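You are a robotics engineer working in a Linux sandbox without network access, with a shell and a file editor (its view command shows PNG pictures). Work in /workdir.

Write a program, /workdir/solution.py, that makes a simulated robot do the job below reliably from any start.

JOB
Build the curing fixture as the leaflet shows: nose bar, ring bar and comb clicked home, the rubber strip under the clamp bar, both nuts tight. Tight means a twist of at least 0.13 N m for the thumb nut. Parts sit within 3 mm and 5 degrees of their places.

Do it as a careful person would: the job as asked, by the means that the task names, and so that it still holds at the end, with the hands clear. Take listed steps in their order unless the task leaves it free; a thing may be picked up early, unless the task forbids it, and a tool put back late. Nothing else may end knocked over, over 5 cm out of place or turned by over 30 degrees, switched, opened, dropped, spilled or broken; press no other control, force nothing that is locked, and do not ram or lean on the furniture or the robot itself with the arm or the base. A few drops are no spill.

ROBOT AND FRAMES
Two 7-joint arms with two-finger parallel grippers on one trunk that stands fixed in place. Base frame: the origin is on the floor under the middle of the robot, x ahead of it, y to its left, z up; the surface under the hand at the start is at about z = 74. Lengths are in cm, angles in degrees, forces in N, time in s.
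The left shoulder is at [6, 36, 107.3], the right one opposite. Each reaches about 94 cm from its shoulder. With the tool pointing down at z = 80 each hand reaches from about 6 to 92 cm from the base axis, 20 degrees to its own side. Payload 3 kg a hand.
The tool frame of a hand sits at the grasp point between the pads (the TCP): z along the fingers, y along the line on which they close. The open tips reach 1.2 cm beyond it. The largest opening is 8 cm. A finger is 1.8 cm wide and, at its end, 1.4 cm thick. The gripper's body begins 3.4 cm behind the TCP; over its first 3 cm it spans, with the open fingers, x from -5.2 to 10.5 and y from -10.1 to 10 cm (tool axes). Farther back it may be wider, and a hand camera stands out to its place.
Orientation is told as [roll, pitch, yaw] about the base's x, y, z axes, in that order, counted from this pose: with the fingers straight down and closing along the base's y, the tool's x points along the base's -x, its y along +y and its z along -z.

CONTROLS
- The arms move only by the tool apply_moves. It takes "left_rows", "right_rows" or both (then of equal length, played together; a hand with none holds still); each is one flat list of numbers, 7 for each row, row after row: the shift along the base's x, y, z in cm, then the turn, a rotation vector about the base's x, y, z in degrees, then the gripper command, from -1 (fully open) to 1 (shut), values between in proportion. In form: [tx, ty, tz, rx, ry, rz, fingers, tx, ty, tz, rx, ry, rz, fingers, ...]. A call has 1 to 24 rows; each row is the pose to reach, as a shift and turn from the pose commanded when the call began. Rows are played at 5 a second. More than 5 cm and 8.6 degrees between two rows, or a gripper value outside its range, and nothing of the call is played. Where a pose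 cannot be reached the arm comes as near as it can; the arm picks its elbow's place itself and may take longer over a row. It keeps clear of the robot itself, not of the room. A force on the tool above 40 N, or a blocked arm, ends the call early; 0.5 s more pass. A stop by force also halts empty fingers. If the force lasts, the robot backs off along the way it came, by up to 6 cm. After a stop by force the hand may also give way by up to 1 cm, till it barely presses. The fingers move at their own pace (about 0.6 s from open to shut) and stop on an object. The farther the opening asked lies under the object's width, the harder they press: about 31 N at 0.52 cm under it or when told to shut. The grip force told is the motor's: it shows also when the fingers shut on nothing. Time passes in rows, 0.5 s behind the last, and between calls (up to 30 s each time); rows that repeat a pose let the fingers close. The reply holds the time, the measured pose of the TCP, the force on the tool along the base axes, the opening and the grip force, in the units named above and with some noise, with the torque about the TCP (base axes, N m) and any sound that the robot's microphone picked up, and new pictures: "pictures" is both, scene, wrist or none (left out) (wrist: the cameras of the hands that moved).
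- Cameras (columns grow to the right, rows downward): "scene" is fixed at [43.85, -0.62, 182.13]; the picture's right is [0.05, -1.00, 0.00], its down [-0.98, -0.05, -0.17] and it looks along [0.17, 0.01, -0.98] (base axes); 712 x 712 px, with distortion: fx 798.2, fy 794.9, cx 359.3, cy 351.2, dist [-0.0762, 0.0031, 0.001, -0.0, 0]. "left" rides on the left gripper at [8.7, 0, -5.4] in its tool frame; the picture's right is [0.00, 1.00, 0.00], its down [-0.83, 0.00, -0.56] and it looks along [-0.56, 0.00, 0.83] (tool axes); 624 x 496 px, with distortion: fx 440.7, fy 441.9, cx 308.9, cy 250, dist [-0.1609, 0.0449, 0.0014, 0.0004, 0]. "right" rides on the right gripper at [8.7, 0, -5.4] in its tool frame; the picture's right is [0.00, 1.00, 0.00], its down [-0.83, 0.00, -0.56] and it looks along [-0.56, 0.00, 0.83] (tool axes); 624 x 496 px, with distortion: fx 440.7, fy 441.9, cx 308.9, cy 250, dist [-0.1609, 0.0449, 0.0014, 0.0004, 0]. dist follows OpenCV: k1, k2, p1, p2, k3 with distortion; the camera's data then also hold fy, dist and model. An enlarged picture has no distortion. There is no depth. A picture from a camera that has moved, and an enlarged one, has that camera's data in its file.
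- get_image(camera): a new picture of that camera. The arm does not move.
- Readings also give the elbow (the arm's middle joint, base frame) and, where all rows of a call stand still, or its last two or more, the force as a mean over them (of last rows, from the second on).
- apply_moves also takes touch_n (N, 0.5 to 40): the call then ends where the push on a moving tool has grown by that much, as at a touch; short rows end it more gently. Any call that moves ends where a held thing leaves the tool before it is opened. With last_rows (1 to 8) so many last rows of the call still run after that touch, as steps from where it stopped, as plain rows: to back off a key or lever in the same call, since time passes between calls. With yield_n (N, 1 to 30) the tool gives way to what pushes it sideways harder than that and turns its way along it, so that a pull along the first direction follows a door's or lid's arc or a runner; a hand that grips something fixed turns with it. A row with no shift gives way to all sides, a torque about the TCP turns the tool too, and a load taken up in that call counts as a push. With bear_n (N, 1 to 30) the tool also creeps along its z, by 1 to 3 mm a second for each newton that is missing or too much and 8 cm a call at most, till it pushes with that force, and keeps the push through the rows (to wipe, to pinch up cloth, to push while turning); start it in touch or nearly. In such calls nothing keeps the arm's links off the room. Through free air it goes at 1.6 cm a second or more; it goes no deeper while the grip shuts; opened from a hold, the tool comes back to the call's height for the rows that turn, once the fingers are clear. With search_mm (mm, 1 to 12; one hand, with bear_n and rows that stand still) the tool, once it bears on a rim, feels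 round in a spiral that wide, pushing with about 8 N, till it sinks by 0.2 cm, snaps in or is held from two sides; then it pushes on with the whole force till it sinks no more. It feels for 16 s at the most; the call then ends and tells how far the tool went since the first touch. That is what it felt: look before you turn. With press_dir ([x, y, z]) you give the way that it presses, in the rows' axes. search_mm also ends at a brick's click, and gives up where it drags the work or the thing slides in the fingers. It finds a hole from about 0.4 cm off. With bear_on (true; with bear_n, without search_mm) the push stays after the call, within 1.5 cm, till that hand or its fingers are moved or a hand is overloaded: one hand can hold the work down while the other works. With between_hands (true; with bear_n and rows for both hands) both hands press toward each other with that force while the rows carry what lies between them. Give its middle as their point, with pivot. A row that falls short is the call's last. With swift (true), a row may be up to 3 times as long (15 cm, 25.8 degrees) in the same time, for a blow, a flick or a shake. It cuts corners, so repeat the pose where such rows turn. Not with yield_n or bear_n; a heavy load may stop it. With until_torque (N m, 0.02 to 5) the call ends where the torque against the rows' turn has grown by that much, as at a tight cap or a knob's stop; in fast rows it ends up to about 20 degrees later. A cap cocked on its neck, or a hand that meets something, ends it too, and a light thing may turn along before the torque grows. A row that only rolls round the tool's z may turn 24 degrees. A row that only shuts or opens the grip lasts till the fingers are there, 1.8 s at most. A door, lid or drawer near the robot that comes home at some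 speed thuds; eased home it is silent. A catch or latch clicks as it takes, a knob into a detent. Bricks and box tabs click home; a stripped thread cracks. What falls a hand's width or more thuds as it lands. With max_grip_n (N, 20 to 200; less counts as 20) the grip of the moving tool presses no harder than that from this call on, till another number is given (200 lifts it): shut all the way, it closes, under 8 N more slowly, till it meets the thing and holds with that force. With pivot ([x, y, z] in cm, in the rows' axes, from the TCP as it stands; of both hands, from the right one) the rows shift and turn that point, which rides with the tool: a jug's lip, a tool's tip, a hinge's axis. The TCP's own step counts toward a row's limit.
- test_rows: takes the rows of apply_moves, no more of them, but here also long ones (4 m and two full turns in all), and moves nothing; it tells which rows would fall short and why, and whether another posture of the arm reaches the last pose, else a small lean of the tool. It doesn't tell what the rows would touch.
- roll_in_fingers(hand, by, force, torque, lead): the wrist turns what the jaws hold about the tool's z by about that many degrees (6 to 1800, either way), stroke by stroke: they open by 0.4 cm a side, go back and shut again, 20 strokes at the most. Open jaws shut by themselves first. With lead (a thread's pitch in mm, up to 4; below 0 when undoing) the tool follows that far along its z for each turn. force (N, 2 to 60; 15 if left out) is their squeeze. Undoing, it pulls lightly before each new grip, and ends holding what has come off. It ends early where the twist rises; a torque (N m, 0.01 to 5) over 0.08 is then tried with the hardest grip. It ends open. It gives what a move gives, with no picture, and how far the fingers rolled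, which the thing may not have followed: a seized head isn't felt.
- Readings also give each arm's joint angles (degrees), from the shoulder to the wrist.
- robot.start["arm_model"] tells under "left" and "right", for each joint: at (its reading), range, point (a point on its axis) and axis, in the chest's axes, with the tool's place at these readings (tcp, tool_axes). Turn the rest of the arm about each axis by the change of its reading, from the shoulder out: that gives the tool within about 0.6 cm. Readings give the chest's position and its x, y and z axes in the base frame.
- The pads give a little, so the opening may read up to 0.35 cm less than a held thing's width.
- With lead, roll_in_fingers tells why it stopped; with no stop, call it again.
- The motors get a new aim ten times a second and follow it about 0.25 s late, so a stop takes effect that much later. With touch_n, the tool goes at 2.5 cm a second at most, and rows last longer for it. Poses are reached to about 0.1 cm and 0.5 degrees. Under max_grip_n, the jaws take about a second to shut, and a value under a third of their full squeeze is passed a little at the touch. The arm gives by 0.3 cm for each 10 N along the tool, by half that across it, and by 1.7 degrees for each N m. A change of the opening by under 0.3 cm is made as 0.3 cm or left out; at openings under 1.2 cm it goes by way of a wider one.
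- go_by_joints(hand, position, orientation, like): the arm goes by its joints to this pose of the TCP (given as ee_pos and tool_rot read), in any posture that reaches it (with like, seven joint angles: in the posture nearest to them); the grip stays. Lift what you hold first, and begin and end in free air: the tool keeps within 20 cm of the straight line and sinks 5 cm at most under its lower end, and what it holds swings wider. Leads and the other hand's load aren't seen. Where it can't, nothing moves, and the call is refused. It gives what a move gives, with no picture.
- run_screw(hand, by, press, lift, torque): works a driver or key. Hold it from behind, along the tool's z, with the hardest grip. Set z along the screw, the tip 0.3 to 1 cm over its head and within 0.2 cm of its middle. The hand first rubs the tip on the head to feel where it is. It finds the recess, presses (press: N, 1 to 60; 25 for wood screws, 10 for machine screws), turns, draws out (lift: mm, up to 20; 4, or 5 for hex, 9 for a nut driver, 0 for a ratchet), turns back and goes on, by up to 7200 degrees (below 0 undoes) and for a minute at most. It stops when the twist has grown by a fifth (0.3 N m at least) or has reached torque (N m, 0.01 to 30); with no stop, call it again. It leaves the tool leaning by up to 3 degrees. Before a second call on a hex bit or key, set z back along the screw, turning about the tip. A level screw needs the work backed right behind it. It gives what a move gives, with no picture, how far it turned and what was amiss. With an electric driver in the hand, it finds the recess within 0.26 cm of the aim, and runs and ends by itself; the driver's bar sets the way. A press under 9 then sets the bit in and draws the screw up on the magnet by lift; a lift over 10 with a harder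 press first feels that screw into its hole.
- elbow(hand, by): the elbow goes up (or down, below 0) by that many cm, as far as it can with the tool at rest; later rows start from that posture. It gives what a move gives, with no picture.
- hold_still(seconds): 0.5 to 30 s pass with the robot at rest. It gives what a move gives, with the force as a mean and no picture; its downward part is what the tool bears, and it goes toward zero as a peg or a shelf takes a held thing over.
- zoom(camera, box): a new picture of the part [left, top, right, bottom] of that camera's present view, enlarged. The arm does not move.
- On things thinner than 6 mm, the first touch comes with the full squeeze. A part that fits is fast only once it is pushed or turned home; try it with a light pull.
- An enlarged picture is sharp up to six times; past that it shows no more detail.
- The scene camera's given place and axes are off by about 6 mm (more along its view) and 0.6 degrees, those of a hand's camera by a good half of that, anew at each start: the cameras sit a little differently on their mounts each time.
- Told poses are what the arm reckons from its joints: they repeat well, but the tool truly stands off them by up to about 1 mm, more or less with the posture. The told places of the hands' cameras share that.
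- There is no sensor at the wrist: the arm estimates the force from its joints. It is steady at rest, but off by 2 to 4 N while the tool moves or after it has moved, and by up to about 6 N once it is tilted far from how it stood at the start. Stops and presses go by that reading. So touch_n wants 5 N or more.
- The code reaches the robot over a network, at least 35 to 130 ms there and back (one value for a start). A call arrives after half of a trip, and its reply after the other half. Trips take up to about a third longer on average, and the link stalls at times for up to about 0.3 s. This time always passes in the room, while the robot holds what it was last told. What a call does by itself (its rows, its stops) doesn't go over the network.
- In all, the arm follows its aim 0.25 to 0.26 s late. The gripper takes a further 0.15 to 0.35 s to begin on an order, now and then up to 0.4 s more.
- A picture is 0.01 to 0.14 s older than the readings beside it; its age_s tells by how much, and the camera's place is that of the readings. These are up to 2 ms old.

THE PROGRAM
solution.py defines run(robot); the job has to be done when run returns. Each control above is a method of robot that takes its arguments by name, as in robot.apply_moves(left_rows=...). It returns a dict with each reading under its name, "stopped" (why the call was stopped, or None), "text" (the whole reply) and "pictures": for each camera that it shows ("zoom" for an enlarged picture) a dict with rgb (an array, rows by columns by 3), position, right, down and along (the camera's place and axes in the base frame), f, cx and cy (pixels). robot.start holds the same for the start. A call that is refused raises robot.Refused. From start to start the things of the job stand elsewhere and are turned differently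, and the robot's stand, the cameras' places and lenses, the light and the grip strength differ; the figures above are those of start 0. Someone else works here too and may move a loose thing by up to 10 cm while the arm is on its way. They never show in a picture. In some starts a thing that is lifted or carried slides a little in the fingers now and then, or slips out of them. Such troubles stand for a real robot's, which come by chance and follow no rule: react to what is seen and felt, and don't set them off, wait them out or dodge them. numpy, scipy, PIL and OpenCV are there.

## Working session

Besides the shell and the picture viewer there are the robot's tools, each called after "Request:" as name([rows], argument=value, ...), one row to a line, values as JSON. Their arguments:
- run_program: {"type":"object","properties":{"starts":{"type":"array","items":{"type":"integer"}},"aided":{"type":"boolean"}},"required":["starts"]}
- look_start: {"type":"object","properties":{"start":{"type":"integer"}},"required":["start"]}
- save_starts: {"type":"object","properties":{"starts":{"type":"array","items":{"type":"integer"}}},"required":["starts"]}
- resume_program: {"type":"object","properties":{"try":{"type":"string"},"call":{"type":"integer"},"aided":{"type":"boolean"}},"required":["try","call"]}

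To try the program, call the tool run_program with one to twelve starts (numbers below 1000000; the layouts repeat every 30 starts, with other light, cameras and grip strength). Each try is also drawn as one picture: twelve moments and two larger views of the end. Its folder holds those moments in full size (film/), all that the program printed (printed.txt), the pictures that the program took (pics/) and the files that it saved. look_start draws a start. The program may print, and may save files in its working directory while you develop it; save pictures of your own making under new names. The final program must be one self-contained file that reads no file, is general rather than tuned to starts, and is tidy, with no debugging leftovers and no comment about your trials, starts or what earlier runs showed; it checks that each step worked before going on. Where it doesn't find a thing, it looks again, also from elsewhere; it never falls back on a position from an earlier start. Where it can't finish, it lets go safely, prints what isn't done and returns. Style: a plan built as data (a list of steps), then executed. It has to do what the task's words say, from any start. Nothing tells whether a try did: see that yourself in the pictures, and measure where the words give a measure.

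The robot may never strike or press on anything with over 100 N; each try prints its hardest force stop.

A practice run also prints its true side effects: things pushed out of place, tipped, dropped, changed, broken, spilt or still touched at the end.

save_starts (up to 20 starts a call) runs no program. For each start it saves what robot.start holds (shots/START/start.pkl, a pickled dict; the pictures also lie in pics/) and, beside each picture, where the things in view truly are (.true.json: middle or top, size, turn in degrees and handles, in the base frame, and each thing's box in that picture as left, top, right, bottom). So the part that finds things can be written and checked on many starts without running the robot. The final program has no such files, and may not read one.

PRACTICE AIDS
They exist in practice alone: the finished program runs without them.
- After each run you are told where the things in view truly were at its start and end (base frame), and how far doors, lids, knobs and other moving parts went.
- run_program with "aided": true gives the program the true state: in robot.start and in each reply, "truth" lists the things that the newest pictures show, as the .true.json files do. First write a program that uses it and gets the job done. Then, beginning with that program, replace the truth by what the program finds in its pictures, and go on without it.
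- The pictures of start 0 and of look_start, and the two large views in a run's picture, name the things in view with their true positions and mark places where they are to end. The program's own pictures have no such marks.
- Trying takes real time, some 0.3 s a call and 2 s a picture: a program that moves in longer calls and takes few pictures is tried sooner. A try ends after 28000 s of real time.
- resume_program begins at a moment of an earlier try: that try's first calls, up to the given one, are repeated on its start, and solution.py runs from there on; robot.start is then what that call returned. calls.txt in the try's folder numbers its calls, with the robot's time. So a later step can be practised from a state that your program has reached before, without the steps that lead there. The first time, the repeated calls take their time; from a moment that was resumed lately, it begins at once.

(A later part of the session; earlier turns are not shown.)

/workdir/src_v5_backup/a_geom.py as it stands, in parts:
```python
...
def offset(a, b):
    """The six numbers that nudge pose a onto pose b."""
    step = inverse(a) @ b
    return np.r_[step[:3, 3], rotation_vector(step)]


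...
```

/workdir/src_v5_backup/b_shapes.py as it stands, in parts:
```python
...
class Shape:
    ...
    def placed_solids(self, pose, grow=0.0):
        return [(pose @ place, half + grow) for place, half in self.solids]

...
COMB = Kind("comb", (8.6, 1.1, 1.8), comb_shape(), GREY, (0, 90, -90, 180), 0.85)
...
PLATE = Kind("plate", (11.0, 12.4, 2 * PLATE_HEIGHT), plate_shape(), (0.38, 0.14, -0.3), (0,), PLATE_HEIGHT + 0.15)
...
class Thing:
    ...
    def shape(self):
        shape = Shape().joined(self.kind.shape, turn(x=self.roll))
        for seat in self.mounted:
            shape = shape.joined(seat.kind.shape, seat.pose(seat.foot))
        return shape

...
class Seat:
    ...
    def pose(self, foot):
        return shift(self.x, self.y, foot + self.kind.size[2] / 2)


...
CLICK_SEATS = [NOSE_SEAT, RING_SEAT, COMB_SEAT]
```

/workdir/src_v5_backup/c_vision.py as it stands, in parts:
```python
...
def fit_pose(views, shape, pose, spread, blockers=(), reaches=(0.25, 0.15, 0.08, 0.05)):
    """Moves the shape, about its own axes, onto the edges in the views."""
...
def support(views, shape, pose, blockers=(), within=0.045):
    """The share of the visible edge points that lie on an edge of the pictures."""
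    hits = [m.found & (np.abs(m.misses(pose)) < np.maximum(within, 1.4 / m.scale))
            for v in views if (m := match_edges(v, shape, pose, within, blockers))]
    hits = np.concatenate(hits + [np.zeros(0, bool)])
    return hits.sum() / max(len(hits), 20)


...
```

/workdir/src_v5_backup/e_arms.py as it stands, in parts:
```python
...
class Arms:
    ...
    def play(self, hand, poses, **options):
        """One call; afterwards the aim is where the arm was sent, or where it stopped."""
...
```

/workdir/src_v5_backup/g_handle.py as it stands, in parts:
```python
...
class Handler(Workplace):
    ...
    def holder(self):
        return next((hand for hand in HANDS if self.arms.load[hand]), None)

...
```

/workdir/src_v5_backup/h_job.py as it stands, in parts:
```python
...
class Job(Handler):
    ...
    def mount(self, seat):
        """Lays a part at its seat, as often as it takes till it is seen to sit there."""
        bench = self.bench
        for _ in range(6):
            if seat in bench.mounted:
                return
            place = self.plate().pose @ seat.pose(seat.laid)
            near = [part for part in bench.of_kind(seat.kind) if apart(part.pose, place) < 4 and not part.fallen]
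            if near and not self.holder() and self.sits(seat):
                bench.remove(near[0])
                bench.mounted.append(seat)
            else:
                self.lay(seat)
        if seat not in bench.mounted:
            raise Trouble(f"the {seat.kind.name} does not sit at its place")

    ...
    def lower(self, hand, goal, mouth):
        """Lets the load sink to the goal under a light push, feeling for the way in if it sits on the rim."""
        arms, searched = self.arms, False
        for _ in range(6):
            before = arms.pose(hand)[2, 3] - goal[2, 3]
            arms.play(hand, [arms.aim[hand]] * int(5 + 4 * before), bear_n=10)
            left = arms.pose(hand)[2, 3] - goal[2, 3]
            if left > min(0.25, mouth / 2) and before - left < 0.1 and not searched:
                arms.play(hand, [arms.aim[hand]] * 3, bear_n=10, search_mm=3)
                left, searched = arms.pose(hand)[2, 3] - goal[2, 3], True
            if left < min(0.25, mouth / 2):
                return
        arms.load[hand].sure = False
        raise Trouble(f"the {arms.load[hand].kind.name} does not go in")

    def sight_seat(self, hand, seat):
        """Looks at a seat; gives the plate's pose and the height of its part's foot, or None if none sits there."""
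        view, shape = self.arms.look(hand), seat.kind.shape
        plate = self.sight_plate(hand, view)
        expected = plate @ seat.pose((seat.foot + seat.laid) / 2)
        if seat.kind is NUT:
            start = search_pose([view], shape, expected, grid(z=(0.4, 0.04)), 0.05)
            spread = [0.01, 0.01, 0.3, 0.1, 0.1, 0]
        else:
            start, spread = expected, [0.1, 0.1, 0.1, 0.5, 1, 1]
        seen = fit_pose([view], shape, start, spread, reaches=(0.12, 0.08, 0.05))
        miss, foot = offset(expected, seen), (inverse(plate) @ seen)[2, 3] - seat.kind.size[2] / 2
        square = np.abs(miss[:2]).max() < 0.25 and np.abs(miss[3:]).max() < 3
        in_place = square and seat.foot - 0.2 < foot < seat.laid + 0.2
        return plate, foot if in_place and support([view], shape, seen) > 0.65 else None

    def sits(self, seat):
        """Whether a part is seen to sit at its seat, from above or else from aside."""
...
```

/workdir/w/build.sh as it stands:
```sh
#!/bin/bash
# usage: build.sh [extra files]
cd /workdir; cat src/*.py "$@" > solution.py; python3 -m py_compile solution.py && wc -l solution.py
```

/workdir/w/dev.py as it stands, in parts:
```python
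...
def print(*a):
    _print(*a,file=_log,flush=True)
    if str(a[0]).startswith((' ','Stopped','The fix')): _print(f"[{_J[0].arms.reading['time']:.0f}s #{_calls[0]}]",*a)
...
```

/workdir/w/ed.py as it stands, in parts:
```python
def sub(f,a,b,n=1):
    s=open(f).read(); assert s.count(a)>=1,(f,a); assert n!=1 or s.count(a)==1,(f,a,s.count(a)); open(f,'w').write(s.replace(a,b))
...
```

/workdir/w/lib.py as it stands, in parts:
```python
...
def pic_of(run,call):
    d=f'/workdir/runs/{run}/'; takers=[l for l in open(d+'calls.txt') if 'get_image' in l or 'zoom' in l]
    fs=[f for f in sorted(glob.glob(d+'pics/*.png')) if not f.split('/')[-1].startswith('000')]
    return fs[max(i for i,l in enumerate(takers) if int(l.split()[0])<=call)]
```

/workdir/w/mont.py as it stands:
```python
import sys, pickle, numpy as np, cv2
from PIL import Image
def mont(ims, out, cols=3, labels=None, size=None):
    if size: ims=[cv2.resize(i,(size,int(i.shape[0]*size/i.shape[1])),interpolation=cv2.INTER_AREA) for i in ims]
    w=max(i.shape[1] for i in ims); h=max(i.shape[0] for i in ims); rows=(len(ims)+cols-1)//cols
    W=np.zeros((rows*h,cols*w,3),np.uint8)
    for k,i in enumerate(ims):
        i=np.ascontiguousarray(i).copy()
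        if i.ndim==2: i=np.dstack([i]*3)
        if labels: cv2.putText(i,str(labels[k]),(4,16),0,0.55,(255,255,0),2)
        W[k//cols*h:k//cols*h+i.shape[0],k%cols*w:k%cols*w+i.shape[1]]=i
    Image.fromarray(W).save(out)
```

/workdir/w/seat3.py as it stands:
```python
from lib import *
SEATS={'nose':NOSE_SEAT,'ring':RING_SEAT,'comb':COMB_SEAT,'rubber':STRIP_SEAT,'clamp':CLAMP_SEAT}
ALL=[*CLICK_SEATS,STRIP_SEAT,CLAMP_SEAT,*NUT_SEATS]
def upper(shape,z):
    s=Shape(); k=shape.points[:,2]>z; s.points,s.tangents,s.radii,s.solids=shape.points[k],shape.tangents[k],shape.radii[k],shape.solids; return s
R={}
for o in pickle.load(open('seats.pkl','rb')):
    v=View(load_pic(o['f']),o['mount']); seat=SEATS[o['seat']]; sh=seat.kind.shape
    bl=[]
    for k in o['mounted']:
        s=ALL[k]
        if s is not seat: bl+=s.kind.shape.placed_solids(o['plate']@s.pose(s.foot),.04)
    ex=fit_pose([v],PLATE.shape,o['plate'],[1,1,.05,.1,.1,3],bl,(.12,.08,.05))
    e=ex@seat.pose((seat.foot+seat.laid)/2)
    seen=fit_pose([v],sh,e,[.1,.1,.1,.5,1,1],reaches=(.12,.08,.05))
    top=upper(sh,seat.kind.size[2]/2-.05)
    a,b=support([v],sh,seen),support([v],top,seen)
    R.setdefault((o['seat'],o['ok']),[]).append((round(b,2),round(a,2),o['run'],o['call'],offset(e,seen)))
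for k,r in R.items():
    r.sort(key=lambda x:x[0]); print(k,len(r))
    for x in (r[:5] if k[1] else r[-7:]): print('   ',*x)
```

```bash
cd /workdir/w && python3 - <<'E'
import re
s=open('seat3.py').read()
s=s.replace("    R.setdefault","    if abs(a-o['sup'])>.06: continue\n    R.setdefault")
s=s.replace("r[:5] if k[1]","r[:6] if k[1]").replace("offset(e,seen)))","o['f'][-14:]))")
open('seat3.py','w').write(s)
E
OMP_NUM_THREADS=1 python3 seat3.py
```

```text
('nose', True) 58
    0.66 0.71 034_start133 112 /137_right.png
    0.71 0.75 043_start2 105 /130_right.png
    0.8 0.83 044_start218 85 /104_right.png
    0.84 0.86 033_start110 122 /147_right.png
    0.9 0.92 033_start101 110 /134_right.png
    0.92 0.93 044_start213 104 /127_right.png
('ring', True) 58
    0.69 0.79 033_start110 173 /203_right.png
    0.74 0.82 053_start265 143 s/171_left.png
    0.84 0.88 043_start17 288 s/331_left.png
    0.84 0.89 053_start269 186 s/218_left.png
    0.85 0.9 033_start101 172 s/203_left.png
    0.86 0.87 031_start74 125 s/151_left.png
('comb', True) 56
    0.46 0.7 034_start138 212 /247_right.png
    0.5 0.66 034_start133 209 /243_right.png
    0.53 0.69 033_start101 228 /264_right.png
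    0.53 0.69 042_start166 329 s/372_left.png
    0.54 0.72 043_start17 401 s/450_left.png
    0.54 0.65 053_start267 242 /278_right.png
('rubber', True) 55
    0.62 0.72 033_start110 316 /358_right.png
    0.65 0.7 031_start74 215 s/249_left.png
    0.68 0.71 034_start133 245 s/281_left.png
    0.75 0.79 033_start61 240 s/276_left.png
    0.81 0.84 033_start73 247 s/282_left.png
    0.84 0.88 031_start65 273 /312_right.png
('clamp', True) 56
    0.71 0.74 047_start247 258 /296_right.png
    0.75 0.81 036_start153 263 s/301_left.png
    0.79 0.83 036_start160 317 /358_right.png
    0.8 0.86 043_start176 492 s/546_left.png
    0.81 0.87 036_start165 278 s/318_left.png
    0.84 0.86 031_start74 255 s/292_left.png
('ring', False) 13
    0.18 0.14 043_start17 194 s/230_left.png
    0.19 0.17 037_start171 161 /192_right.png
    0.22 0.15 043_start7 150 s/179_left.png
    0.26 0.24 042_start171 222 /259_right.png
    0.31 0.3 037_start171 163 /194_right.png
    0.35 0.28 037_start169 137 /1048_zoom.png
    0.44 0.32 043_start176 140 /171_right.png
('rubber', False) 10
    0.15 0.13 043_start7 290 s/330_left.png
    0.17 0.12 043_start7 293 s/333_left.png
    0.18 0.13 037_start176 341 /1232_zoom.png
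    0.18 0.16 042_start166 364 /409_right.png
    0.23 0.18 037_start176 343 /1234_zoom.png
    0.29 0.27 037_start169 332 /1228_left.png
    0.39 0.29 042_start169 448 s/497_left.png
('nose', False) 10
    0.09 0.08 042_start169 99 s/123_left.png
    0.11 0.11 042_start169 102 s/126_left.png
    0.13 0.12 037_start171 76 /095_right.png
    0.13 0.11 042_start171 77 /097_right.png
    0.15 0.21 042_start171 79 /100_right.png
    0.44 0.58 042_start166 88 /110_right.png
    0.63 0.59 042_start166 86 /108_right.png
('comb', False) 8
    0.07 0.3 043_start17 346 s/392_left.png
    0.13 0.47 043_start176 257 /299_right.png
    0.16 0.52 042_start166 253 /292_right.png
    0.26 0.44 042_start166 255 /294_right.png
    0.34 0.46 043_start176 259 /301_right.png
    0.85 0.6 053_start260 282 /324_right.png
    1.0 0.64 053_start260 284 /326_right.png
('clamp', False) 2
    0.27 0.36 042_start166 440 /489_right.png
    0.36 0.42 042_start166 442 /491_right.png
```

```bash
cd /workdir/w && cat > v1.py <<'E'
from lib import *
fs=[pic_of('053_start260',c) for c in (332,334,339,341,343,366)]
print(fs)
cv2.imwrite('a.png',np.vstack([np.hstack([cv2.resize(cv2.imread(f),(624,496)) for f in fs[k:k+3]]) for k in (0,3)]))
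E
python3 v1.py; sed -n 330,345p ../runs/053_start260/calls.txt | cut -c1-120; cat ../runs/053_start260/printed.txt | tail -5 | cut -c1-400
```

```text
['/workdir/runs/053_start260/pics/362_zoom.png', '/workdir/runs/053_start260/pics/379_left.png', '/workdir/runs/053_start260/pics/385_right.png', '/workdir/runs/053_start260/pics/387_right.png', '/workdir/runs/053_start260/pics/387_right.png', '/workdir/runs/053_start260/pics/413_right.png']
330 615.2 s apply_moves
331 616.3 s apply_moves
332 620.1 s apply_moves
333 622.8 s apply_moves
334 622.8 s get_image
335 625.6 s apply_moves
336 625.7 s get_image
337 630.2 s apply_moves
338 631.5 s apply_moves
339 631.5 s get_image
340 633.2 s apply_moves
341 633.2 s get_image
342 635.1 s apply_moves
343 639.4 s apply_moves
344 639.4 s get_image
345 642.1 s apply_moves
[957s #566]   the plate is nowhere to be seen
[1014s #605]   the plate is nowhere to be seen
[1071s #644]   the plate is nowhere to be seen
[1129s #684]   the plate is nowhere to be seen
[1142s #691] Stopped: the plate is nowhere to be seen. Not done: stand the comb in its pocket; click the comb home; lay the rubber strip over the studs; lay the clamp bar on the strip; set the first nut on its stud; run the first nut down; set the second nut on its stud; run the second nut down; tighten the first nut; tighten the second nut; try the first nut again; make sure that all catches stil
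```

View /workdir/w/a.png

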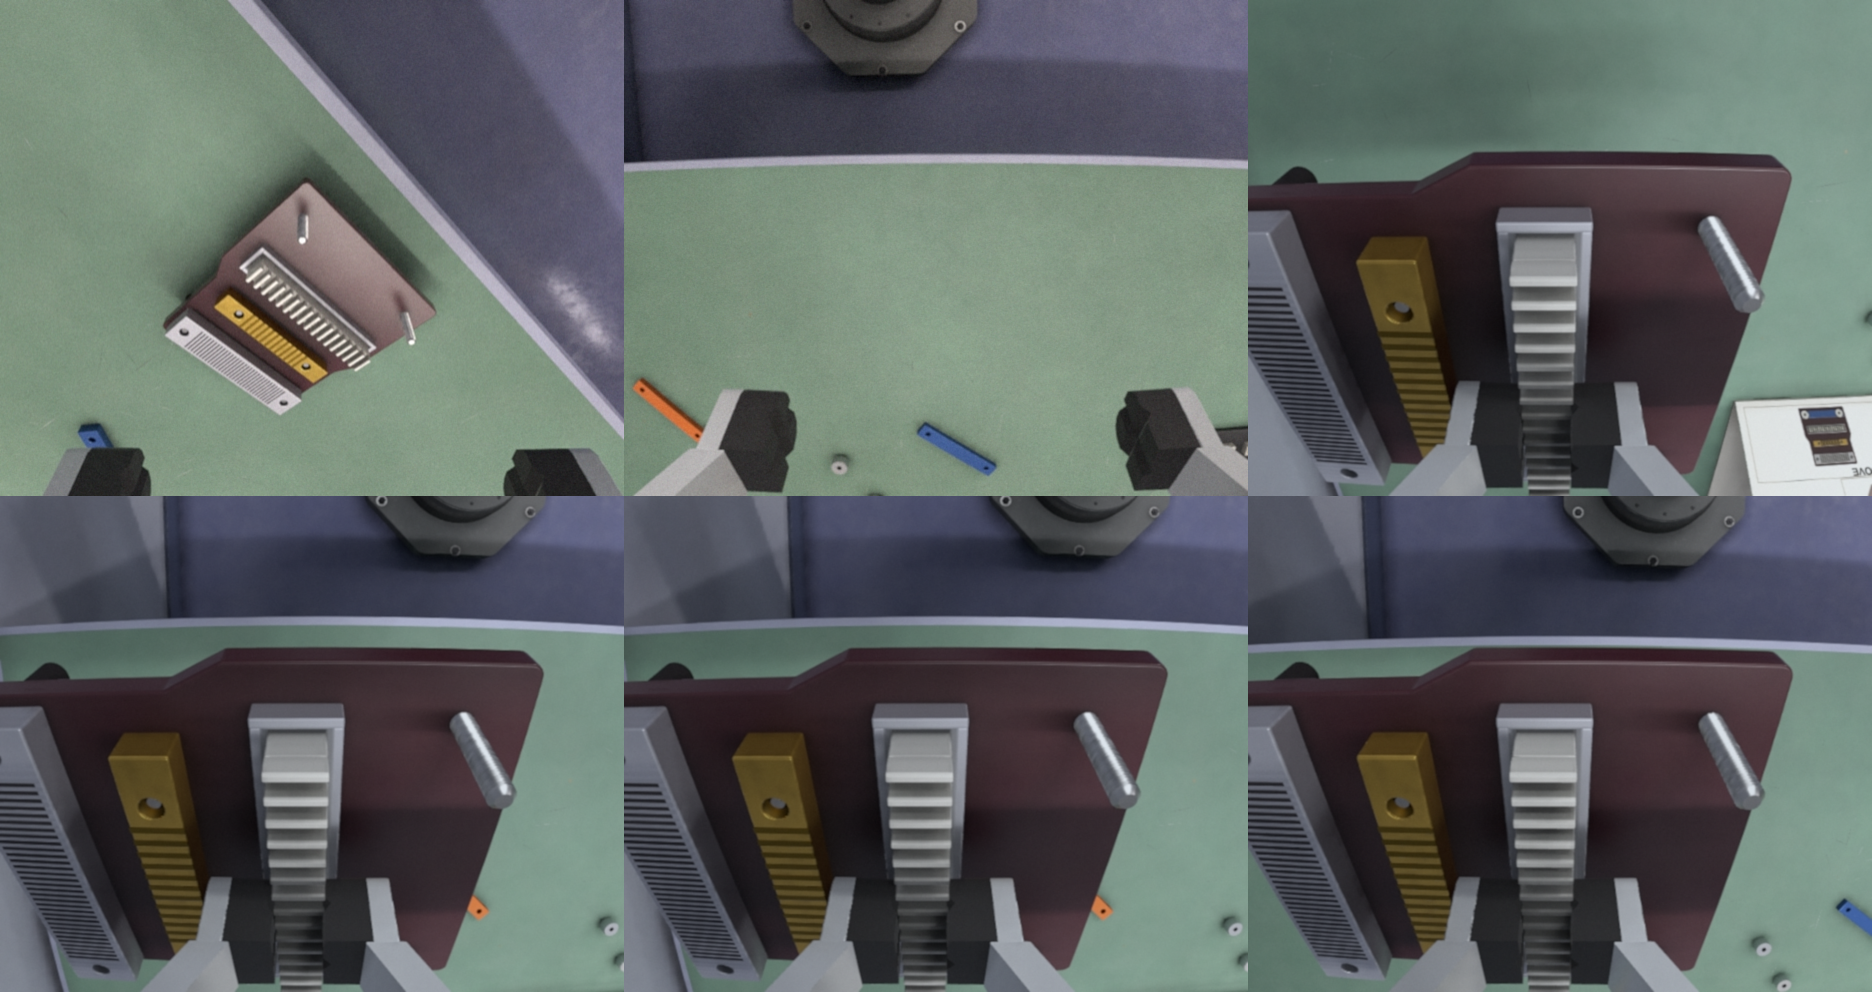

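```bash
cd /workdir && cat w/ed.py && python3 - <<'E'
import sys; sys.path.insert(0,'w')
from ed import *
sub('src/h_job.py','''            if near and not self.holder() and self.sits(seat):
''','''            snapped_in = seat in CLICK_SEATS[:self.arms.latched]
            if near and not self.holder() and (snapped_in or self.sits(seat)):
''')
sub('src/h_job.py','''        arms, searched = self.arms, False
''','''        arms, latched, searched = self.arms, self.arms.latched, False
''')
sub('src/h_job.py','''            if left > min(0.25, mouth / 2) and before - left < 0.1 and not searched:
                arms.play(hand, [arms.aim[hand]] * 3, bear_n=10, search_mm=3)
                left, searched = arms.pose(hand)[2, 3] - goal[2, 3], True
            if left < min(0.25, mouth / 2):
                return
''','''            if left > close and before - left < 0.1 and not searched and arms.latched <= latched:
                arms.play(hand, [arms.aim[hand]] * 3, bear_n=10, search_mm=3)
                left, searched = arms.pose(hand)[2, 3] - goal[2, 3], True
            if left < close or arms.latched > latched:
                return
''')
sub('src/h_job.py','''        arms, latched, searched = self.arms, self.arms.latched, False
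''','''        arms, searched = self.arms, False
        close, latched = min(0.25, mouth / 2), arms.latched
''')
sub('src/h_job.py','''        seen = fit_pose([view], shape, start, spread, reaches=(0.12, 0.08, 0.05))
''','''        pocket = PLATE.shape.placed_solids(plate, -0.03) if seat.kind is COMB else ()
        seen = fit_pose([view], shape, start, spread, pocket, (0.12, 0.08, 0.05))
''')
sub('src/h_job.py','support([view], shape, seen) > 0.65 else','support([view], shape, seen, pocket) > 0.55 else')
E
grep -n "pocket\|close" src/h_job.py; cat w/resume_t.py; cat w/chaos.py
```

```text
def sub(f,a,b,n=1):
    s=open(f).read(); assert s.count(a)>=1,(f,a); assert n!=1 or s.count(a)==1,(f,a,s.count(a)); open(f,'w').write(s.replace(a,b))
def cut(f,a,b,new):
    s=open(f).read(); i=s.index(a); j=s.index(b,i) if b else len(s); open(f,'w').write(s[:i]+new+s[j:])
50:        """Lays a part onto its pins or studs, or into its pocket."""
70:        close, latched = min(0.25, mouth / 2), arms.latched
75:            if left > close and before - left < 0.1 and not searched and arms.latched <= latched:
78:            if left < close or arms.latched > latched:
93:        pocket = PLATE.shape.placed_solids(plate, -0.03) if seat.kind is COMB else ()
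94:        seen = fit_pose([view], shape, start, spread, pocket, (0.12, 0.08, 0.05))
98:        return plate, foot if in_place and support([view], shape, seen, pocket) > 0.55 else None
263:    ("stand the comb in its pocket", Job.mount, COMB_SEAT),

# ---- development only: resume
_J0=Job.__init__
def _resume(self,robot):
    _J0(self,robot); d=pickle.load(open(STATE,'rb')); b,a=self.bench,self.arms; n=MAP_SIZE[0]*MAP_SIZE[1]
    b.seen=np.unpackbits(d['seen'])[:n].reshape(MAP_SIZE).astype(bool); b.bare=np.unpackbits(d['bare'])[:n].reshape(MAP_SIZE).astype(bool); b.own_tint=d['own']
    b.mounted+=[SEATS[k] for k in d['mounted']]; K={k.name:k for k in KINDS}
    for name,pose,roll,sure in d['things']:
        t=Thing(K[name],pose,roll,sure=sure,mounted=b.mounted if name=='plate' else [])
        if name=='plate': b.plate=t
        else: b.parts.append(t)
    a.mount,a.asked,a.latched,a.aim,self.site=d['mount'],d['asked'],d['latched'],d['aim'],d['site']; _calls[0]=d['calls']
    robot.start['pictures']=d['pics']
Job.__init__=_resume

# ---- development only: lets loads fall on purpose
_rng=[None]; _drops={}; _travel=Workplace.travel
def _chaos(self,hand,goal,alone=True):
    a=self.arms; l=a.load[hand]
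    if _rng[0] is None: _rng[0]=np.random.default_rng(int(a.robot.start['left_ee_pos'][0]*100)+SEED)
    R=_rng[0]
    if l and l.kind is not PLATE and self.bench.plate and apart(goal,self.bench.plate.pose)<9 and goal[2,3]<86 and _drops.get(l.kind,0)<l.kind.count and R.random()<CHANCE:
        _drops[l.kind]=_drops.get(l.kind,0)+1
        poses=self.route(hand,goal); back=R.choice([0,0,1,2,4,6])*R.uniform(.7,1.3)
        way=unit((poses[0]-goal)[:3,3]*[1,1,0])
        g=goal if back==0 else shift(*way*back)@poses[-1]
        _travel(self,hand,g,alone); print(' CHAOS drops',l.kind.name,'back',round(back,1),xyh(inverse(self.bench.plate.pose)@g))
        a.load[hand]=None; a.set_fingers(hand,a.opening(hand)+0.6); a.load[hand]=l; a.set_fingers(hand,0)
    _travel(self,hand,goal,alone)
Workplace.travel=_chaos
SEED,CHANCE=1,1.0
ATTEMPTS=9
_call0=Arms.call
class _Late(BaseException): pass
def _guard(self,control,**k):
    if self.reading['time']-_t0[0]>1500: raise _Late()
    return _call0(self,control,**k)
Arms.call=_guard; _t0=[0]; _co=Job.carry_out
def _co2(self,action,arguments):
    _t0[0]=self.arms.reading['time']; return _co(self,action,arguments)
Job.carry_out=_co2
_run=run
def run(robot):
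    try: _run(robot)
    except _Late: print(' LATE')
```

```bash
cd /workdir && w/build.sh w/dev.py
```

```text
2208 solution.py
```

Request:
run_program(starts=[290,300,301,302,303,304,305,306,307,308,309,310])

```text
start 290: the program ran to its end; ended at 1245 s after 613 calls; force stops 0; side effects: none; picture: runs/054_start290/film.png
truly, at the start (base frame, cm): fixture plate middle [63.1, -3.1, 76.6], turned -70.0 degrees; rubber strip middle [68.2, -19.6, 74.4], turned 45.0 degrees; clamp bar middle [72.5, 14.3, 74.4], turned 54.0 degrees; slotted nose bar middle [78.9, -18.6, 74.4], turned -134.0 degrees; brass ring bar middle [50.8, 0.1, 74.4], turned -102.0 degrees; cord comb middle [80.7, -5.8, 74.5], turned 59.0 degrees; thumb nut middle [74.5, 0.6, 74.7], turned -154.0 degrees; thumb nut middle [80.4, 4.3, 74.7], turned -85.0 degrees; blue connector middle [74.0, 38.0, 77.2], turned -90.0 degrees; beige connector middle [74.0, 41.2, 77.2], turned -90.0 degrees; blue connector middle [74.0, 44.4, 77.2], turned -90.0 degrees; teal connector middle [74.0, 47.6, 77.2], turned -90.0 degrees; connector rack middle [74.0, 46.0, 74.8], turned -90.0 degrees; beige connector middle [74.0, 50.8, 77.2], turned -90.0 degrees; teal connector middle [74.0, 54.0, 77.2], turned -90.0 degrees; holder knob middle [83.5, 50.0, 75.4], turned -90.0 degrees
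truly, at the end (base frame, cm): fixture plate middle [49.7, -0.3, 76.6], turned 179.0 degrees; rubber strip middle [49.7, 4.4, 77.1], turned -1.0 degrees; clamp bar middle [49.7, 4.4, 77.9], turned 179.0 degrees; slotted nose bar middle [49.6, -5.1, 77.2], turned 179.0 degrees; brass ring bar middle [49.7, -1.9, 77.2], turned 179.0 degrees; cord comb middle [49.7, 1.1, 77.7], turned -1.0 degrees; thumb nut middle [54.0, 4.3, 79.0], turned 111.0 degrees; thumb nut middle [45.6, 4.5, 79.0], turned 36.0 degrees; blue connector middle [74.0, 38.0, 77.2], turned -90.0 degrees; connector rack middle [74.0, 46.0, 74.8], turned -90.0 degrees; holder knob middle [83.5, 50.0, 75.4], turned -90.0 degrees
[213s #145]  push comb ('comb', array([-2.57,  1.55]), 'right', '(80.56,-5.64,74.55 h59.0)', '(77.99,-4.10,74.55 h59.0)')
[235s #159]  push comb ('comb', array([-3.23,  1.34]), 'left', '(78.33,-4.57,74.55 h67.5)', '(77.01,-4.45,74.55 h102.5)')
[277s #179]  trace comb 0.81 0.91 90 (-25.54,3.20,-2.13 h-103.9) tilt [-0.   -0.02] t019
[423s #271]   the left hand shut to 0.0 cm on a part of 1.6 cm
[1245s #613] The fixture is built.

start 300: the program ran to its end; ended at 1264 s after 636 calls; force stops 0; side effects: none; picture: runs/054_start300/film.png
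truly, at the start (base frame, cm): fixture plate middle [59.3, -13.7, 76.6], turned 55.0 degrees; rubber strip middle [64.2, 25.0, 74.4], turned 156.0 degrees; clamp bar middle [80.0, 23.3, 74.4], turned 138.0 degrees; slotted nose bar middle [86.0, -29.1, 74.4], turned 24.0 degrees; brass ring bar middle [57.2, 10.6, 74.4], turned 30.0 degrees; cord comb middle [68.6, 7.0, 74.5], turned -160.0 degrees; thumb nut middle [77.1, -1.9, 74.7], turned 120.0 degrees; thumb nut middle [68.2, -0.2, 74.7], turned 86.0 degrees; blue connector middle [74.0, 43.0, 77.2], turned -90.0 degrees
truly, at the end (base frame, cm): fixture plate middle [49.2, -5.3, 76.6], turned -16.0 degrees; rubber strip middle [47.8, -9.7, 77.1], turned 164.0 degrees; clamp bar middle [47.9, -9.7, 77.9], turned 164.0 degrees; slotted nose bar middle [50.5, -0.6, 77.2], turned -16.0 degrees; brass ring bar middle [49.6, -3.7, 77.2], turned 164.0 degrees; cord comb middle [48.8, -6.6, 77.7], turned -16.0 degrees; thumb nut middle [51.9, -10.9, 79.0], turned -91.0 degrees; thumb nut middle [43.8, -8.6, 79.0], turned 26.0 degrees; blue connector middle [74.0, 43.0, 77.2], turned -90.0 degrees; beige connector middle [74.0, 46.2, 77.2], turned -90.0 degrees; blue connector middle [74.0, 49.4, 77.2], turned -90.0 degrees; connector rack middle [74.0, 51.0, 74.8], turned -90.0 degrees; holder knob middle [83.5, 55.0, 75.4], turned -90.0 degrees
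[140s #84]   the nose bar slipped out of the right hand
[647s #337]   the thumb nut slipped out of the right hand
[681s #353]   the thumb nut slipped out of the left hand
[1264s #636] The fixture is built.

start 301: the program ran to its end; ended at 1027 s after 491 calls; force stops 0; side effects: none; picture: runs/054_start301/film.png
truly, at the start (base frame, cm): fixture plate middle [50.5, -3.4, 76.6], turned -170.0 degrees; rubber strip middle [55.1, 11.7, 74.4], turned -110.0 degrees; clamp bar middle [62.2, 30.2, 74.4], turned -60.0 degrees; slotted nose bar middle [40.4, -17.4, 74.4], turned 145.0 degrees; brass ring bar middle [66.8, 21.8, 74.4], turned -177.0 degrees; cord comb middle [57.5, -23.4, 74.5], turned -135.0 degrees; thumb nut middle [64.2, 4.0, 74.7], turned -137.0 degrees; thumb nut middle [62.4, -0.4, 74.7], turned 53.0 degrees; blue connector middle [59.0, 43.0, 77.2], turned -90.0 degrees; beige connector middle [59.0, 46.2, 77.2], turned -90.0 degrees; blue connector middle [59.0, 49.4, 77.2], turned -90.0 degrees; teal connector middle [59.0, 52.6, 77.2], turned -90.0 degrees; connector rack middle [59.0, 51.0, 74.8], turned -90.0 degrees; beige connector middle [59.0, 55.8, 77.2], turned -90.0 degrees; teal connector middle [59.0, 59.0, 77.2], turned -90.0 degrees; holder knob middle [68.5, 55.0, 75.4], turned -90.0 degrees
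truly, at the end (base frame, cm): fixture plate middle [50.6, -4.3, 76.6], turned -172.0 degrees; rubber strip middle [49.9, 0.4, 77.1], turned -173.0 degrees; clamp bar middle [49.9, 0.4, 77.9], turned -172.0 degrees; slotted nose bar middle [51.2, -9.0, 77.2], turned 8.0 degrees; brass ring bar middle [50.8, -5.9, 77.2], turned 8.0 degrees; cord comb middle [50.4, -2.9, 77.7], turned -172.0 degrees; thumb nut middle [54.1, 0.9, 79.0], turned 176.0 degrees; thumb nut middle [45.8, -0.2, 79.0], turned -125.0 degrees; connector rack middle [59.0, 51.0, 74.8], turned -90.0 degrees
[102s #55]   the nose bar slipped out of the left hand
[1027s #491] The fixture is built.

start 302: the program ran to its end; ended at 1191 s after 594 calls; force stops 0; side effects: none; picture: runs/054_start302/film.png
truly, at the start (base frame, cm): fixture plate middle [51.1, 32.0, 76.6], turned 67.0 degrees; rubber strip middle [62.8, 19.1, 74.4], turned 14.0 degrees; clamp bar middle [50.9, 3.7, 74.4], turned 57.0 degrees; slotted nose bar middle [71.4, -21.5, 74.4], turned -165.0 degrees; brass ring bar middle [49.8, 13.8, 74.4], turned -157.0 degrees; cord comb middle [60.0, -6.9, 74.5], turned -55.0 degrees; thumb nut middle [61.8, 29.9, 74.7], turned 119.0 degrees; thumb nut middle [67.7, 7.6, 74.7], turned -28.0 degrees; leaflet middle [82.9, 10.8, 87.3], turned -89.0 degrees; blue connector middle [59.0, 48.0, 77.2], turned -90.0 degrees; beige connector middle [59.0, 51.2, 77.2], turned -90.0 degrees; blue connector middle [59.0, 54.4, 77.2], turned -90.0 degrees; teal connector middle [59.0, 57.6, 77.2], turned -90.0 degrees; connector rack middle [59.0, 56.0, 74.8], turned -90.0 degrees; beige connector middle [59.0, 60.8, 77.2], turned -90.0 degrees; teal connector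 middle [59.0, 64.0, 77.2], turned -90.0 degrees
truly, at the end (base frame, cm): fixture plate middle [46.4, -3.4, 76.6], turned 177.0 degrees; rubber strip middle [46.7, 1.3, 77.1], turned -4.0 degrees; clamp bar middle [46.7, 1.3, 77.9], turned -3.0 degrees; slotted nose bar middle [46.1, -8.2, 77.2], turned 177.0 degrees; brass ring bar middle [46.3, -5.0, 77.2], turned 177.0 degrees; cord comb middle [46.5, -2.0, 77.7], turned 177.0 degrees; thumb nut middle [42.5, 1.6, 79.0], turned -66.0 degrees; thumb nut middle [50.9, 1.1, 79.0], turned -129.0 degrees; leaflet middle [82.9, 10.8, 87.3], turned -89.0 degrees
[281s #176]   the right hand shut to 0.0 cm on a part of 1.8 cm
[376s #236]   the rubber strip slipped out of the left hand
[479s #310]   the thumb nut slipped out of the left hand
[1191s #594] The fixture is built.

start 303: the program ran to its end; ended at 1197 s after 634 calls; force stops 0; side effects: none; picture: runs/054_start303/film.png
truly, at the start (base frame, cm): fixture plate middle [65.6, -0.8, 76.6], turned 103.0 degrees; rubber strip middle [43.9, 7.8, 74.4], turned 62.0 degrees; clamp bar middle [63.3, 16.4, 74.4], turned 81.0 degrees; slotted nose bar middle [55.1, -29.3, 74.4], turned -75.0 degrees; brass ring bar middle [50.6, -2.3, 74.4], turned 13.0 degrees; cord comb middle [41.9, -10.0, 74.5], turned 134.0 degrees; thumb nut middle [56.0, -15.6, 74.7], turned 85.0 degrees; thumb nut middle [59.5, -10.4, 74.7], turned 15.0 degrees; blue connector middle [64.0, 38.0, 77.2], turned -90.0 degrees; beige connector middle [64.0, 41.2, 77.2], turned -90.0 degrees; blue connector middle [64.0, 44.4, 77.2], turned -90.0 degrees; teal connector middle [64.0, 47.6, 77.2], turned -90.0 degrees; connector rack middle [64.0, 46.0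, 74.8], turned -90.0 degrees; leaflet middle [89.1, -9.5, 87.3], turned -101.0 degrees; beige connector middle [64.0, 50.8, 77.2], turned -90.0 degrees
truly, at the end (base frame, cm): fixture plate middle [49.3, 7.7, 76.6], turned 179.0 degrees; rubber strip middle [49.4, 12.4, 77.1], turned 179.0 degrees; clamp bar middle [49.4, 12.4, 77.9], turned 179.0 degrees; slotted nose bar middle [49.3, 2.9, 77.2], turned 179.0 degrees; brass ring bar middle [49.3, 6.1, 77.2], turned -1.0 degrees; cord comb middle [49.4, 9.1, 77.7], turned 179.0 degrees; thumb nut middle [45.2, 12.5, 79.0], turned 6.0 degrees; thumb nut middle [53.6, 12.3, 79.0], turned -110.0 degrees; blue connector middle [64.0, 38.0, 77.2], turned -90.0 degrees; beige connector middle [64.0, 41.2, 77.2], turned -90.0 degrees; blue connector middle [64.0, 44.4, 77.2], turned -90.0 degrees; teal connector middle [64.0, 47.6, 77.2], turned -90.0 degrees; connector rack middle [64.0, 46.0, 74.8], turned -90.0 degrees; holder knob middle [73.5, 50.0, 75.4], turned -90.0 degrees
[44s #29]   the right hand met something on its way down
[1197s #634] The fixture is built.

start 304: the program ran to its end; ended at 1058 s after 514 calls; force stops 0; side effects: none; picture: runs/054_start304/film.png
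truly, at the start (base frame, cm): fixture plate middle [56.5, 3.5, 76.6], turned -145.0 degrees; rubber strip middle [74.8, 0.3, 74.4], turned -13.0 degrees; clamp bar middle [65.0, -9.4, 74.4], turned -19.0 degrees; slotted nose bar middle [55.3, -17.3, 74.4], turned -106.0 degrees; brass ring bar middle [77.6, -19.7, 74.4], turned -42.0 degrees; cord comb middle [61.6, -32.6, 74.5], turned 13.0 degrees; thumb nut middle [62.8, -17.3, 74.7], turned -87.0 degrees; thumb nut middle [66.9, -21.3, 74.7], turned 100.0 degrees; blue connector middle [69.0, 33.0, 77.2], turned -90.0 degrees; beige connector middle [69.0, 36.2, 77.2], turned -90.0 degrees; blue connector middle [69.0, 39.4, 77.2], turned -90.0 degrees; teal connector middle [69.0, 42.6, 77.2], turned -90.0 degrees; connector rack middle [69.0, 41.0, 74.8], turned -90.0 degrees; beige connector middle [69.0, 45.8, 77.2], turned -90.0 degrees
truly, at the end (base frame, cm): fixture plate middle [48.3, -0.1, 76.6], turned 178.0 degrees; rubber strip middle [48.6, 4.6, 77.1], turned -3.0 degrees; clamp bar middle [48.6, 4.6, 77.9], turned -3.0 degrees; slotted nose bar middle [48.1, -4.8, 77.2], turned 178.0 degrees; brass ring bar middle [48.3, -1.6, 77.2], turned 178.0 degrees; cord comb middle [48.4, 1.3, 77.7], turned -2.0 degrees; thumb nut middle [52.7, 4.5, 79.0], turned 155.0 degrees; thumb nut middle [44.4, 4.8, 79.0], turned 37.0 degrees; beige connector middle [69.0, 36.2, 77.2], turned -90.0 degrees; blue connector middle [69.0, 33.0, 77.2], turned -90.0 degrees; connector rack middle [69.0, 41.0, 74.8], turned -90.0 degrees
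[126s #70]   the nose bar slipped out of the right hand
[1058s #514] The fixture is built.

start 305: the program ran to its end; ended at 1121 s after 581 calls; force stops 0; side effects: none; picture: runs/054_start305/film.png
truly, at the start (base frame, cm): fixture plate middle [62.2, -34.1, 76.6], turned 157.0 degrees; rubber strip middle [75.0, -18.3, 74.4], turned 110.0 degrees; clamp bar middle [57.3, -16.8, 74.4], turned 111.0 degrees; slotted nose bar middle [82.9, -25.5, 74.4], turned 103.0 degrees; brass ring bar middle [75.2, 6.6, 74.4], turned 20.0 degrees; cord comb middle [78.4, -6.0, 74.5], turned 80.0 degrees; thumb nut middle [70.4, -6.1, 74.7], turned 40.0 degrees; thumb nut middle [77.7, -32.7, 74.7], turned 134.0 degrees; blue connector middle [74.0, 28.0, 77.2], turned -90.0 degrees; beige connector middle [74.0, 31.2, 77.2], turned -90.0 degrees; blue connector middle [74.0, 34.4, 77.2], turned -90.0 degrees; teal connector middle [74.0, 37.6, 77.2], turned -90.0 degrees; connector rack middle [74.0, 36.0, 74.8], turned -90.0 degrees; beige connector middle [74.0, 40.8, 77.2], turned -90.0 degrees
truly, at the end (base frame, cm): fixture plate middle [50.0, 1.2, 76.6], turned 178.0 degrees; rubber strip middle [50.1, 6.0, 77.1], turned -2.0 degrees; clamp bar middle [50.1, 6.0, 77.9], turned -2.0 degrees; slotted nose bar middle [49.8, -3.6, 77.2], turned -2.0 degrees; brass ring bar middle [49.9, -0.4, 77.2], turned -2.0 degrees; cord comb middle [50.0, 2.6, 77.7], turned -2.0 degrees; thumb nut middle [54.3, 5.8, 79.0], turned -95.0 degrees; thumb nut middle [46.0, 6.1, 79.0], turned 85.0 degrees; teal connector middle [74.0, 37.6, 77.2], turned -90.0 degrees; blue connector middle [74.0, 34.4, 77.2], turned -90.0 degrees; beige connector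 middle [74.0, 40.8, 77.2], turned -90.0 degrees; teal connector middle [74.0, 44.0, 77.2], turned -90.0 degrees; connector rack middle [74.0, 36.0, 74.8], turned -90.0 degrees; holder knob middle [83.5, 40.0, 75.4], turned -90.0 degrees; polishing holder middle [77.0, 56.0, 77.2], turned -90.0 degrees
[108s #60]  push nose bar ('nose bar', array([-3.41, -0.8 ]), 'right', '(82.58,-25.56,74.45 h103.1)', '(81.12,-25.48,74.45 h70.1)')
[1121s #581] The fixture is built.

start 306: the program ran to its end; ended at 1122 s after 574 calls; force stops 0; side effects: none; picture: runs/054_start306/film.png
truly, at the start (base frame, cm): fixture plate middle [63.2, -1.1, 76.6], turned -136.0 degrees; rubber strip middle [45.4, 21.6, 74.4], turned 71.0 degrees; clamp bar middle [60.3, 13.4, 74.4], turned -6.0 degrees; slotted nose bar middle [64.4, -17.4, 74.4], turned 27.0 degrees; brass ring bar middle [40.2, 1.3, 74.4], turned -139.0 degrees; cord comb middle [48.9, 3.7, 74.5], turned -97.0 degrees; thumb nut middle [48.2, -23.5, 74.7], turned 88.0 degrees; thumb nut middle [49.5, -17.7, 74.7], turned 87.0 degrees; blue connector middle [59.0, 38.0, 77.2], turned -90.0 degrees; beige connector middle [59.0, 41.2, 77.2], turned -90.0 degrees; blue connector middle [59.0, 44.4, 77.2], turned -90.0 degrees; teal connector middle [59.0, 47.6, 77.2], turned -90.0 degrees; connector rack middle [59.0, 46.0, 74.8], turned -90.0 degrees; beige connector middle [59.0, 50.8, 77.2], turned -90.0 degrees; holder knob middle [68.5, 50.0, 75.4], turned -90.0 degrees; teal connector middle [59.0, 54.0, 77.2], turned -90.0 degrees
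truly, at the end (base frame, cm): fixture plate middle [56.2, -0.7, 76.6], turned 180.0 degrees; rubber strip middle [56.2, 4.0, 77.1], turned 180.0 degrees; clamp bar middle [56.2, 4.0, 77.9], turned 180.0 degrees; slotted nose bar middle [56.2, -5.5, 77.2], turned 0.0 degrees; brass ring bar middle [56.2, -2.3, 77.2], turned 0.0 degrees; cord comb middle [56.2, 0.7, 77.7], turned 180.0 degrees; thumb nut middle [60.5, 4.0, 79.0], turned -48.0 degrees; thumb nut middle [52.1, 4.0, 79.0], turned 12.0 degrees; blue connector middle [59.0, 38.0, 77.2], turned -90.0 degrees; beige connector middle [59.0, 41.2, 77.2], turned -90.0 degrees; blue connector middle [59.0, 44.4, 77.2], turned -90.0 degrees; connector rack middle [59.0, 46.0, 74.8], turned -90.0 degrees
[1122s #574] The fixture is built.

start 307: the program ran to its end; ended at 1050 s after 553 calls; force stops 0; side effects: none; picture: runs/054_start307/film.png
truly, at the start (base frame, cm): fixture plate middle [60.4, 2.3, 76.6], turned 178.0 degrees; rubber strip middle [62.6, 31.0, 74.4], turned 21.0 degrees; clamp bar middle [46.1, 10.4, 74.4], turned -14.0 degrees; slotted nose bar middle [56.9, -25.1, 74.4], turned 115.0 degrees; brass ring bar middle [69.2, 13.7, 74.4], turned -102.0 degrees; cord comb middle [38.0, 2.1, 74.5], turned -37.0 degrees; thumb nut middle [58.1, -13.7, 74.7], turned 147.0 degrees; thumb nut middle [52.0, -11.3, 74.7], turned -93.0 degrees; blue connector middle [59.0, 48.0, 77.2], turned -90.0 degrees; beige connector middle [59.0, 51.2, 77.2], turned -90.0 degrees; leaflet middle [85.4, 1.2, 87.3], turned -95.0 degrees
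truly, at the end (base frame, cm): fixture plate middle [54.4, -1.0, 76.6], turned 179.0 degrees; rubber strip middle [54.4, 3.8, 77.1], turned -1.0 degrees; clamp bar middle [54.4, 3.7, 77.9], turned 179.0 degrees; slotted nose bar middle [54.3, -5.8, 77.2], turned -1.0 degrees; brass ring bar middle [54.4, -2.6, 77.2], turned -1.0 degrees; cord comb middle [54.4, 0.4, 77.7], turned 179.0 degrees; thumb nut middle [58.7, 3.6, 79.0], turned 33.0 degrees; thumb nut middle [50.3, 3.8, 79.0], turned -156.0 degrees; blue connector middle [59.0, 48.0, 77.2], turned -90.0 degrees; beige connector middle [59.0, 51.2, 77.2], turned -90.0 degrees; connector rack middle [59.0, 56.0, 74.8], turned -90.0 degrees
[143s #95]  push ring bar ('ring bar', array([-5.86,  1.27]), 'left', '(68.80,13.65,74.45 h77.8)', '(62.93,14.92,74.45 h77.8)')
[1050s #553] The fixture is built.

start 308: the program ran to its end; ended at 1208 s after 613 calls; force stops 0; side effects: none; picture: runs/054_start308/film.png
truly, at the start (base frame, cm): fixture plate middle [58.8, -1.9, 76.6], turned 156.0 degrees; rubber strip middle [59.9, 17.7, 74.4], turned -51.0 degrees; clamp bar middle [81.8, 5.4, 74.4], turned 79.0 degrees; slotted nose bar middle [75.0, -4.2, 74.4], turned 167.0 degrees; brass ring bar middle [76.9, 20.6, 74.4], turned -23.0 degrees; cord comb middle [76.7, -16.7, 74.5], turned 3.0 degrees; thumb nut middle [75.7, 5.0, 74.7], turned -9.0 degrees; thumb nut middle [70.2, 11.6, 74.7], turned -52.0 degrees; blue connector middle [74.0, 43.0, 77.2], turned -90.0 degrees; beige connector middle [74.0, 46.2, 77.2], turned -90.0 degrees; blue connector middle [74.0, 49.4, 77.2], turned -90.0 degrees; teal connector middle [74.0, 52.6, 77.2], turned -90.0 degrees; connector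 rack middle [74.0, 51.0, 74.8], turned -90.0 degrees; beige connector middle [74.0, 55.8, 77.2], turned -90.0 degrees
truly, at the end (base frame, cm): fixture plate middle [48.8, -0.2, 76.6], turned 178.0 degrees; rubber strip middle [48.8, 4.5, 77.1], turned -1.0 degrees; clamp bar middle [48.8, 4.5, 77.9], turned 179.0 degrees; slotted nose bar middle [48.6, -5.0, 77.2], turned 178.0 degrees; brass ring bar middle [48.7, -1.8, 77.2], turned -2.0 degrees; cord comb middle [48.8, 1.2, 77.7], turned -2.0 degrees; thumb nut middle [44.7, 4.6, 79.0], turned 102.0 degrees; thumb nut middle [53.1, 4.4, 79.0], turned -153.0 degrees; blue connector middle [74.0, 43.0, 77.2], turned -90.0 degrees; beige connector middle [74.0, 46.2, 77.2], turned -90.0 degrees; connector rack middle [74.0, 51.0, 74.8], turned -90.0 degrees; holder knob middle [83.5, 55.0, 75.4], turned -90.0 degrees
[322s #217]  push clamp bar ('clamp bar', array([-2.94,  0.58]), 'left', '(81.56,4.87,74.40 h78.9)', '(78.62,5.45,74.40 h78.9)')
[335s #221]   the left hand met something on its way down
[353s #230]  push clamp bar ('clamp bar', array([-5.94,  0.87]), 'left', '(84.62,11.23,74.40 h81.6)', '(78.68,12.10,74.40 h81.6)')
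[1208s #613] The fixture is built.

start 309: the program ran to its end; ended at 1192 s after 602 calls; force stops 0; side effects: none; picture: runs/054_start309/film.png
truly, at the start (base frame, cm): fixture plate middle [73.7, 0.9, 76.6], turned -111.0 degrees; rubber strip middle [71.7, 18.7, 74.4], turned 136.0 degrees; clamp bar middle [66.7, -13.8, 74.4], turned -14.0 degrees; slotted nose bar middle [54.7, 3.6, 74.4], turned -72.0 degrees; brass ring bar middle [61.6, 3.6, 74.4], turned -86.0 degrees; cord comb middle [76.5, -24.9, 74.5], turned -171.0 degrees; thumb nut middle [88.5, -23.0, 74.7], turned 20.0 degrees; thumb nut middle [64.3, -18.4, 74.7], turned 87.0 degrees; blue connector middle [74.0, 43.0, 77.2], turned -90.0 degrees
truly, at the end (base frame, cm): fixture plate middle [50.2, -0.6, 76.6], turned 177.0 degrees; rubber strip middle [50.4, 4.1, 77.1], turned 177.0 degrees; clamp bar middle [50.3, 4.1, 77.9], turned -2.0 degrees; slotted nose bar middle [49.9, -5.4, 77.2], turned -3.0 degrees; brass ring bar middle [50.1, -2.2, 77.2], turned -3.0 degrees; cord comb middle [50.2, 0.8, 77.7], turned 177.0 degrees; thumb nut middle [46.2, 4.3, 79.0], turned -132.0 degrees; thumb nut middle [54.6, 3.9, 79.0], turned -28.0 degrees; blue connector middle [74.0, 43.0, 77.2], turned -90.0 degrees; beige connector middle [74.0, 46.2, 77.2], turned -90.0 degrees; connector rack middle [74.0, 51.0, 74.8], turned -90.0 degrees
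[79s #51]   the plate slipped out of the right hand
[111s #68]   the plate slipped out of the right hand
[1192s #602] The fixture is built.

start 310: the program ran to its end; ended at 1198 s after 605 calls; force stops 0; side effects: none; picture: runs/054_start310/film.png
truly, at the start (base frame, cm): fixture plate middle [69.0, -2.3, 76.6], turned 92.0 degrees; rubber strip middle [66.4, 22.5, 74.4], turned -166.0 degrees; clamp bar middle [58.7, -6.0, 74.4], turned 105.0 degrees; slotted nose bar middle [65.0, -23.0, 74.4], turned -65.0 degrees; brass ring bar middle [70.2, 12.1, 74.4], turned 47.0 degrees; cord comb middle [47.6, 0.8, 74.5], turned 19.0 degrees; thumb nut middle [57.7, -21.6, 74.7], turned -52.0 degrees; thumb nut middle [77.4, 9.2, 74.7], turned 81.0 degrees; blue connector middle [69.0, 38.0, 77.2], turned -90.0 degrees; beige connector middle [69.0, 41.2, 77.2], turned -90.0 degrees; blue connector middle [69.0, 44.4, 77.2], turned -90.0 degrees
truly, at the end (base frame, cm): fixture plate middle [45.3, -0.4, 76.6], turned -11.0 degrees; rubber strip middle [44.4, -5.0, 77.1], turned 170.0 degrees; clamp bar middle [44.4, -5.0, 77.9], turned -11.0 degrees; slotted nose bar middle [46.2, 4.3, 77.2], turned -11.0 degrees; brass ring bar middle [45.6, 1.2, 77.2], turned 169.0 degrees; cord comb middle [45.0, -1.8, 77.7], turned -11.0 degrees; thumb nut middle [48.6, -5.8, 79.0], turned 146.0 degrees; thumb nut middle [40.3, -4.2, 79.0], turned -160.0 degrees; blue connector middle [69.0, 38.0, 77.2], turned -90.0 degrees; beige connector middle [69.0, 41.2, 77.2], turned -90.0 degrees; blue connector middle [69.0, 44.4, 77.2], turned -90.0 degrees; teal connector middle [69.0, 47.6, 77.2], turned -90.0 degrees; beige connector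 middle [69.0, 50.8, 77.2], turned -90.0 degrees; connector rack middle [69.0, 46.0, 74.8], turned -90.0 degrees; teal connector middle [69.0, 54.0, 77.2], turned -90.0 degrees; holder knob middle [78.5, 50.0, 75.4], turned -90.0 degrees
[302s #192]   the comb does not go in
[307s #194]   the comb slipped out of the right hand
[1198s #605] The fixture is built.
```

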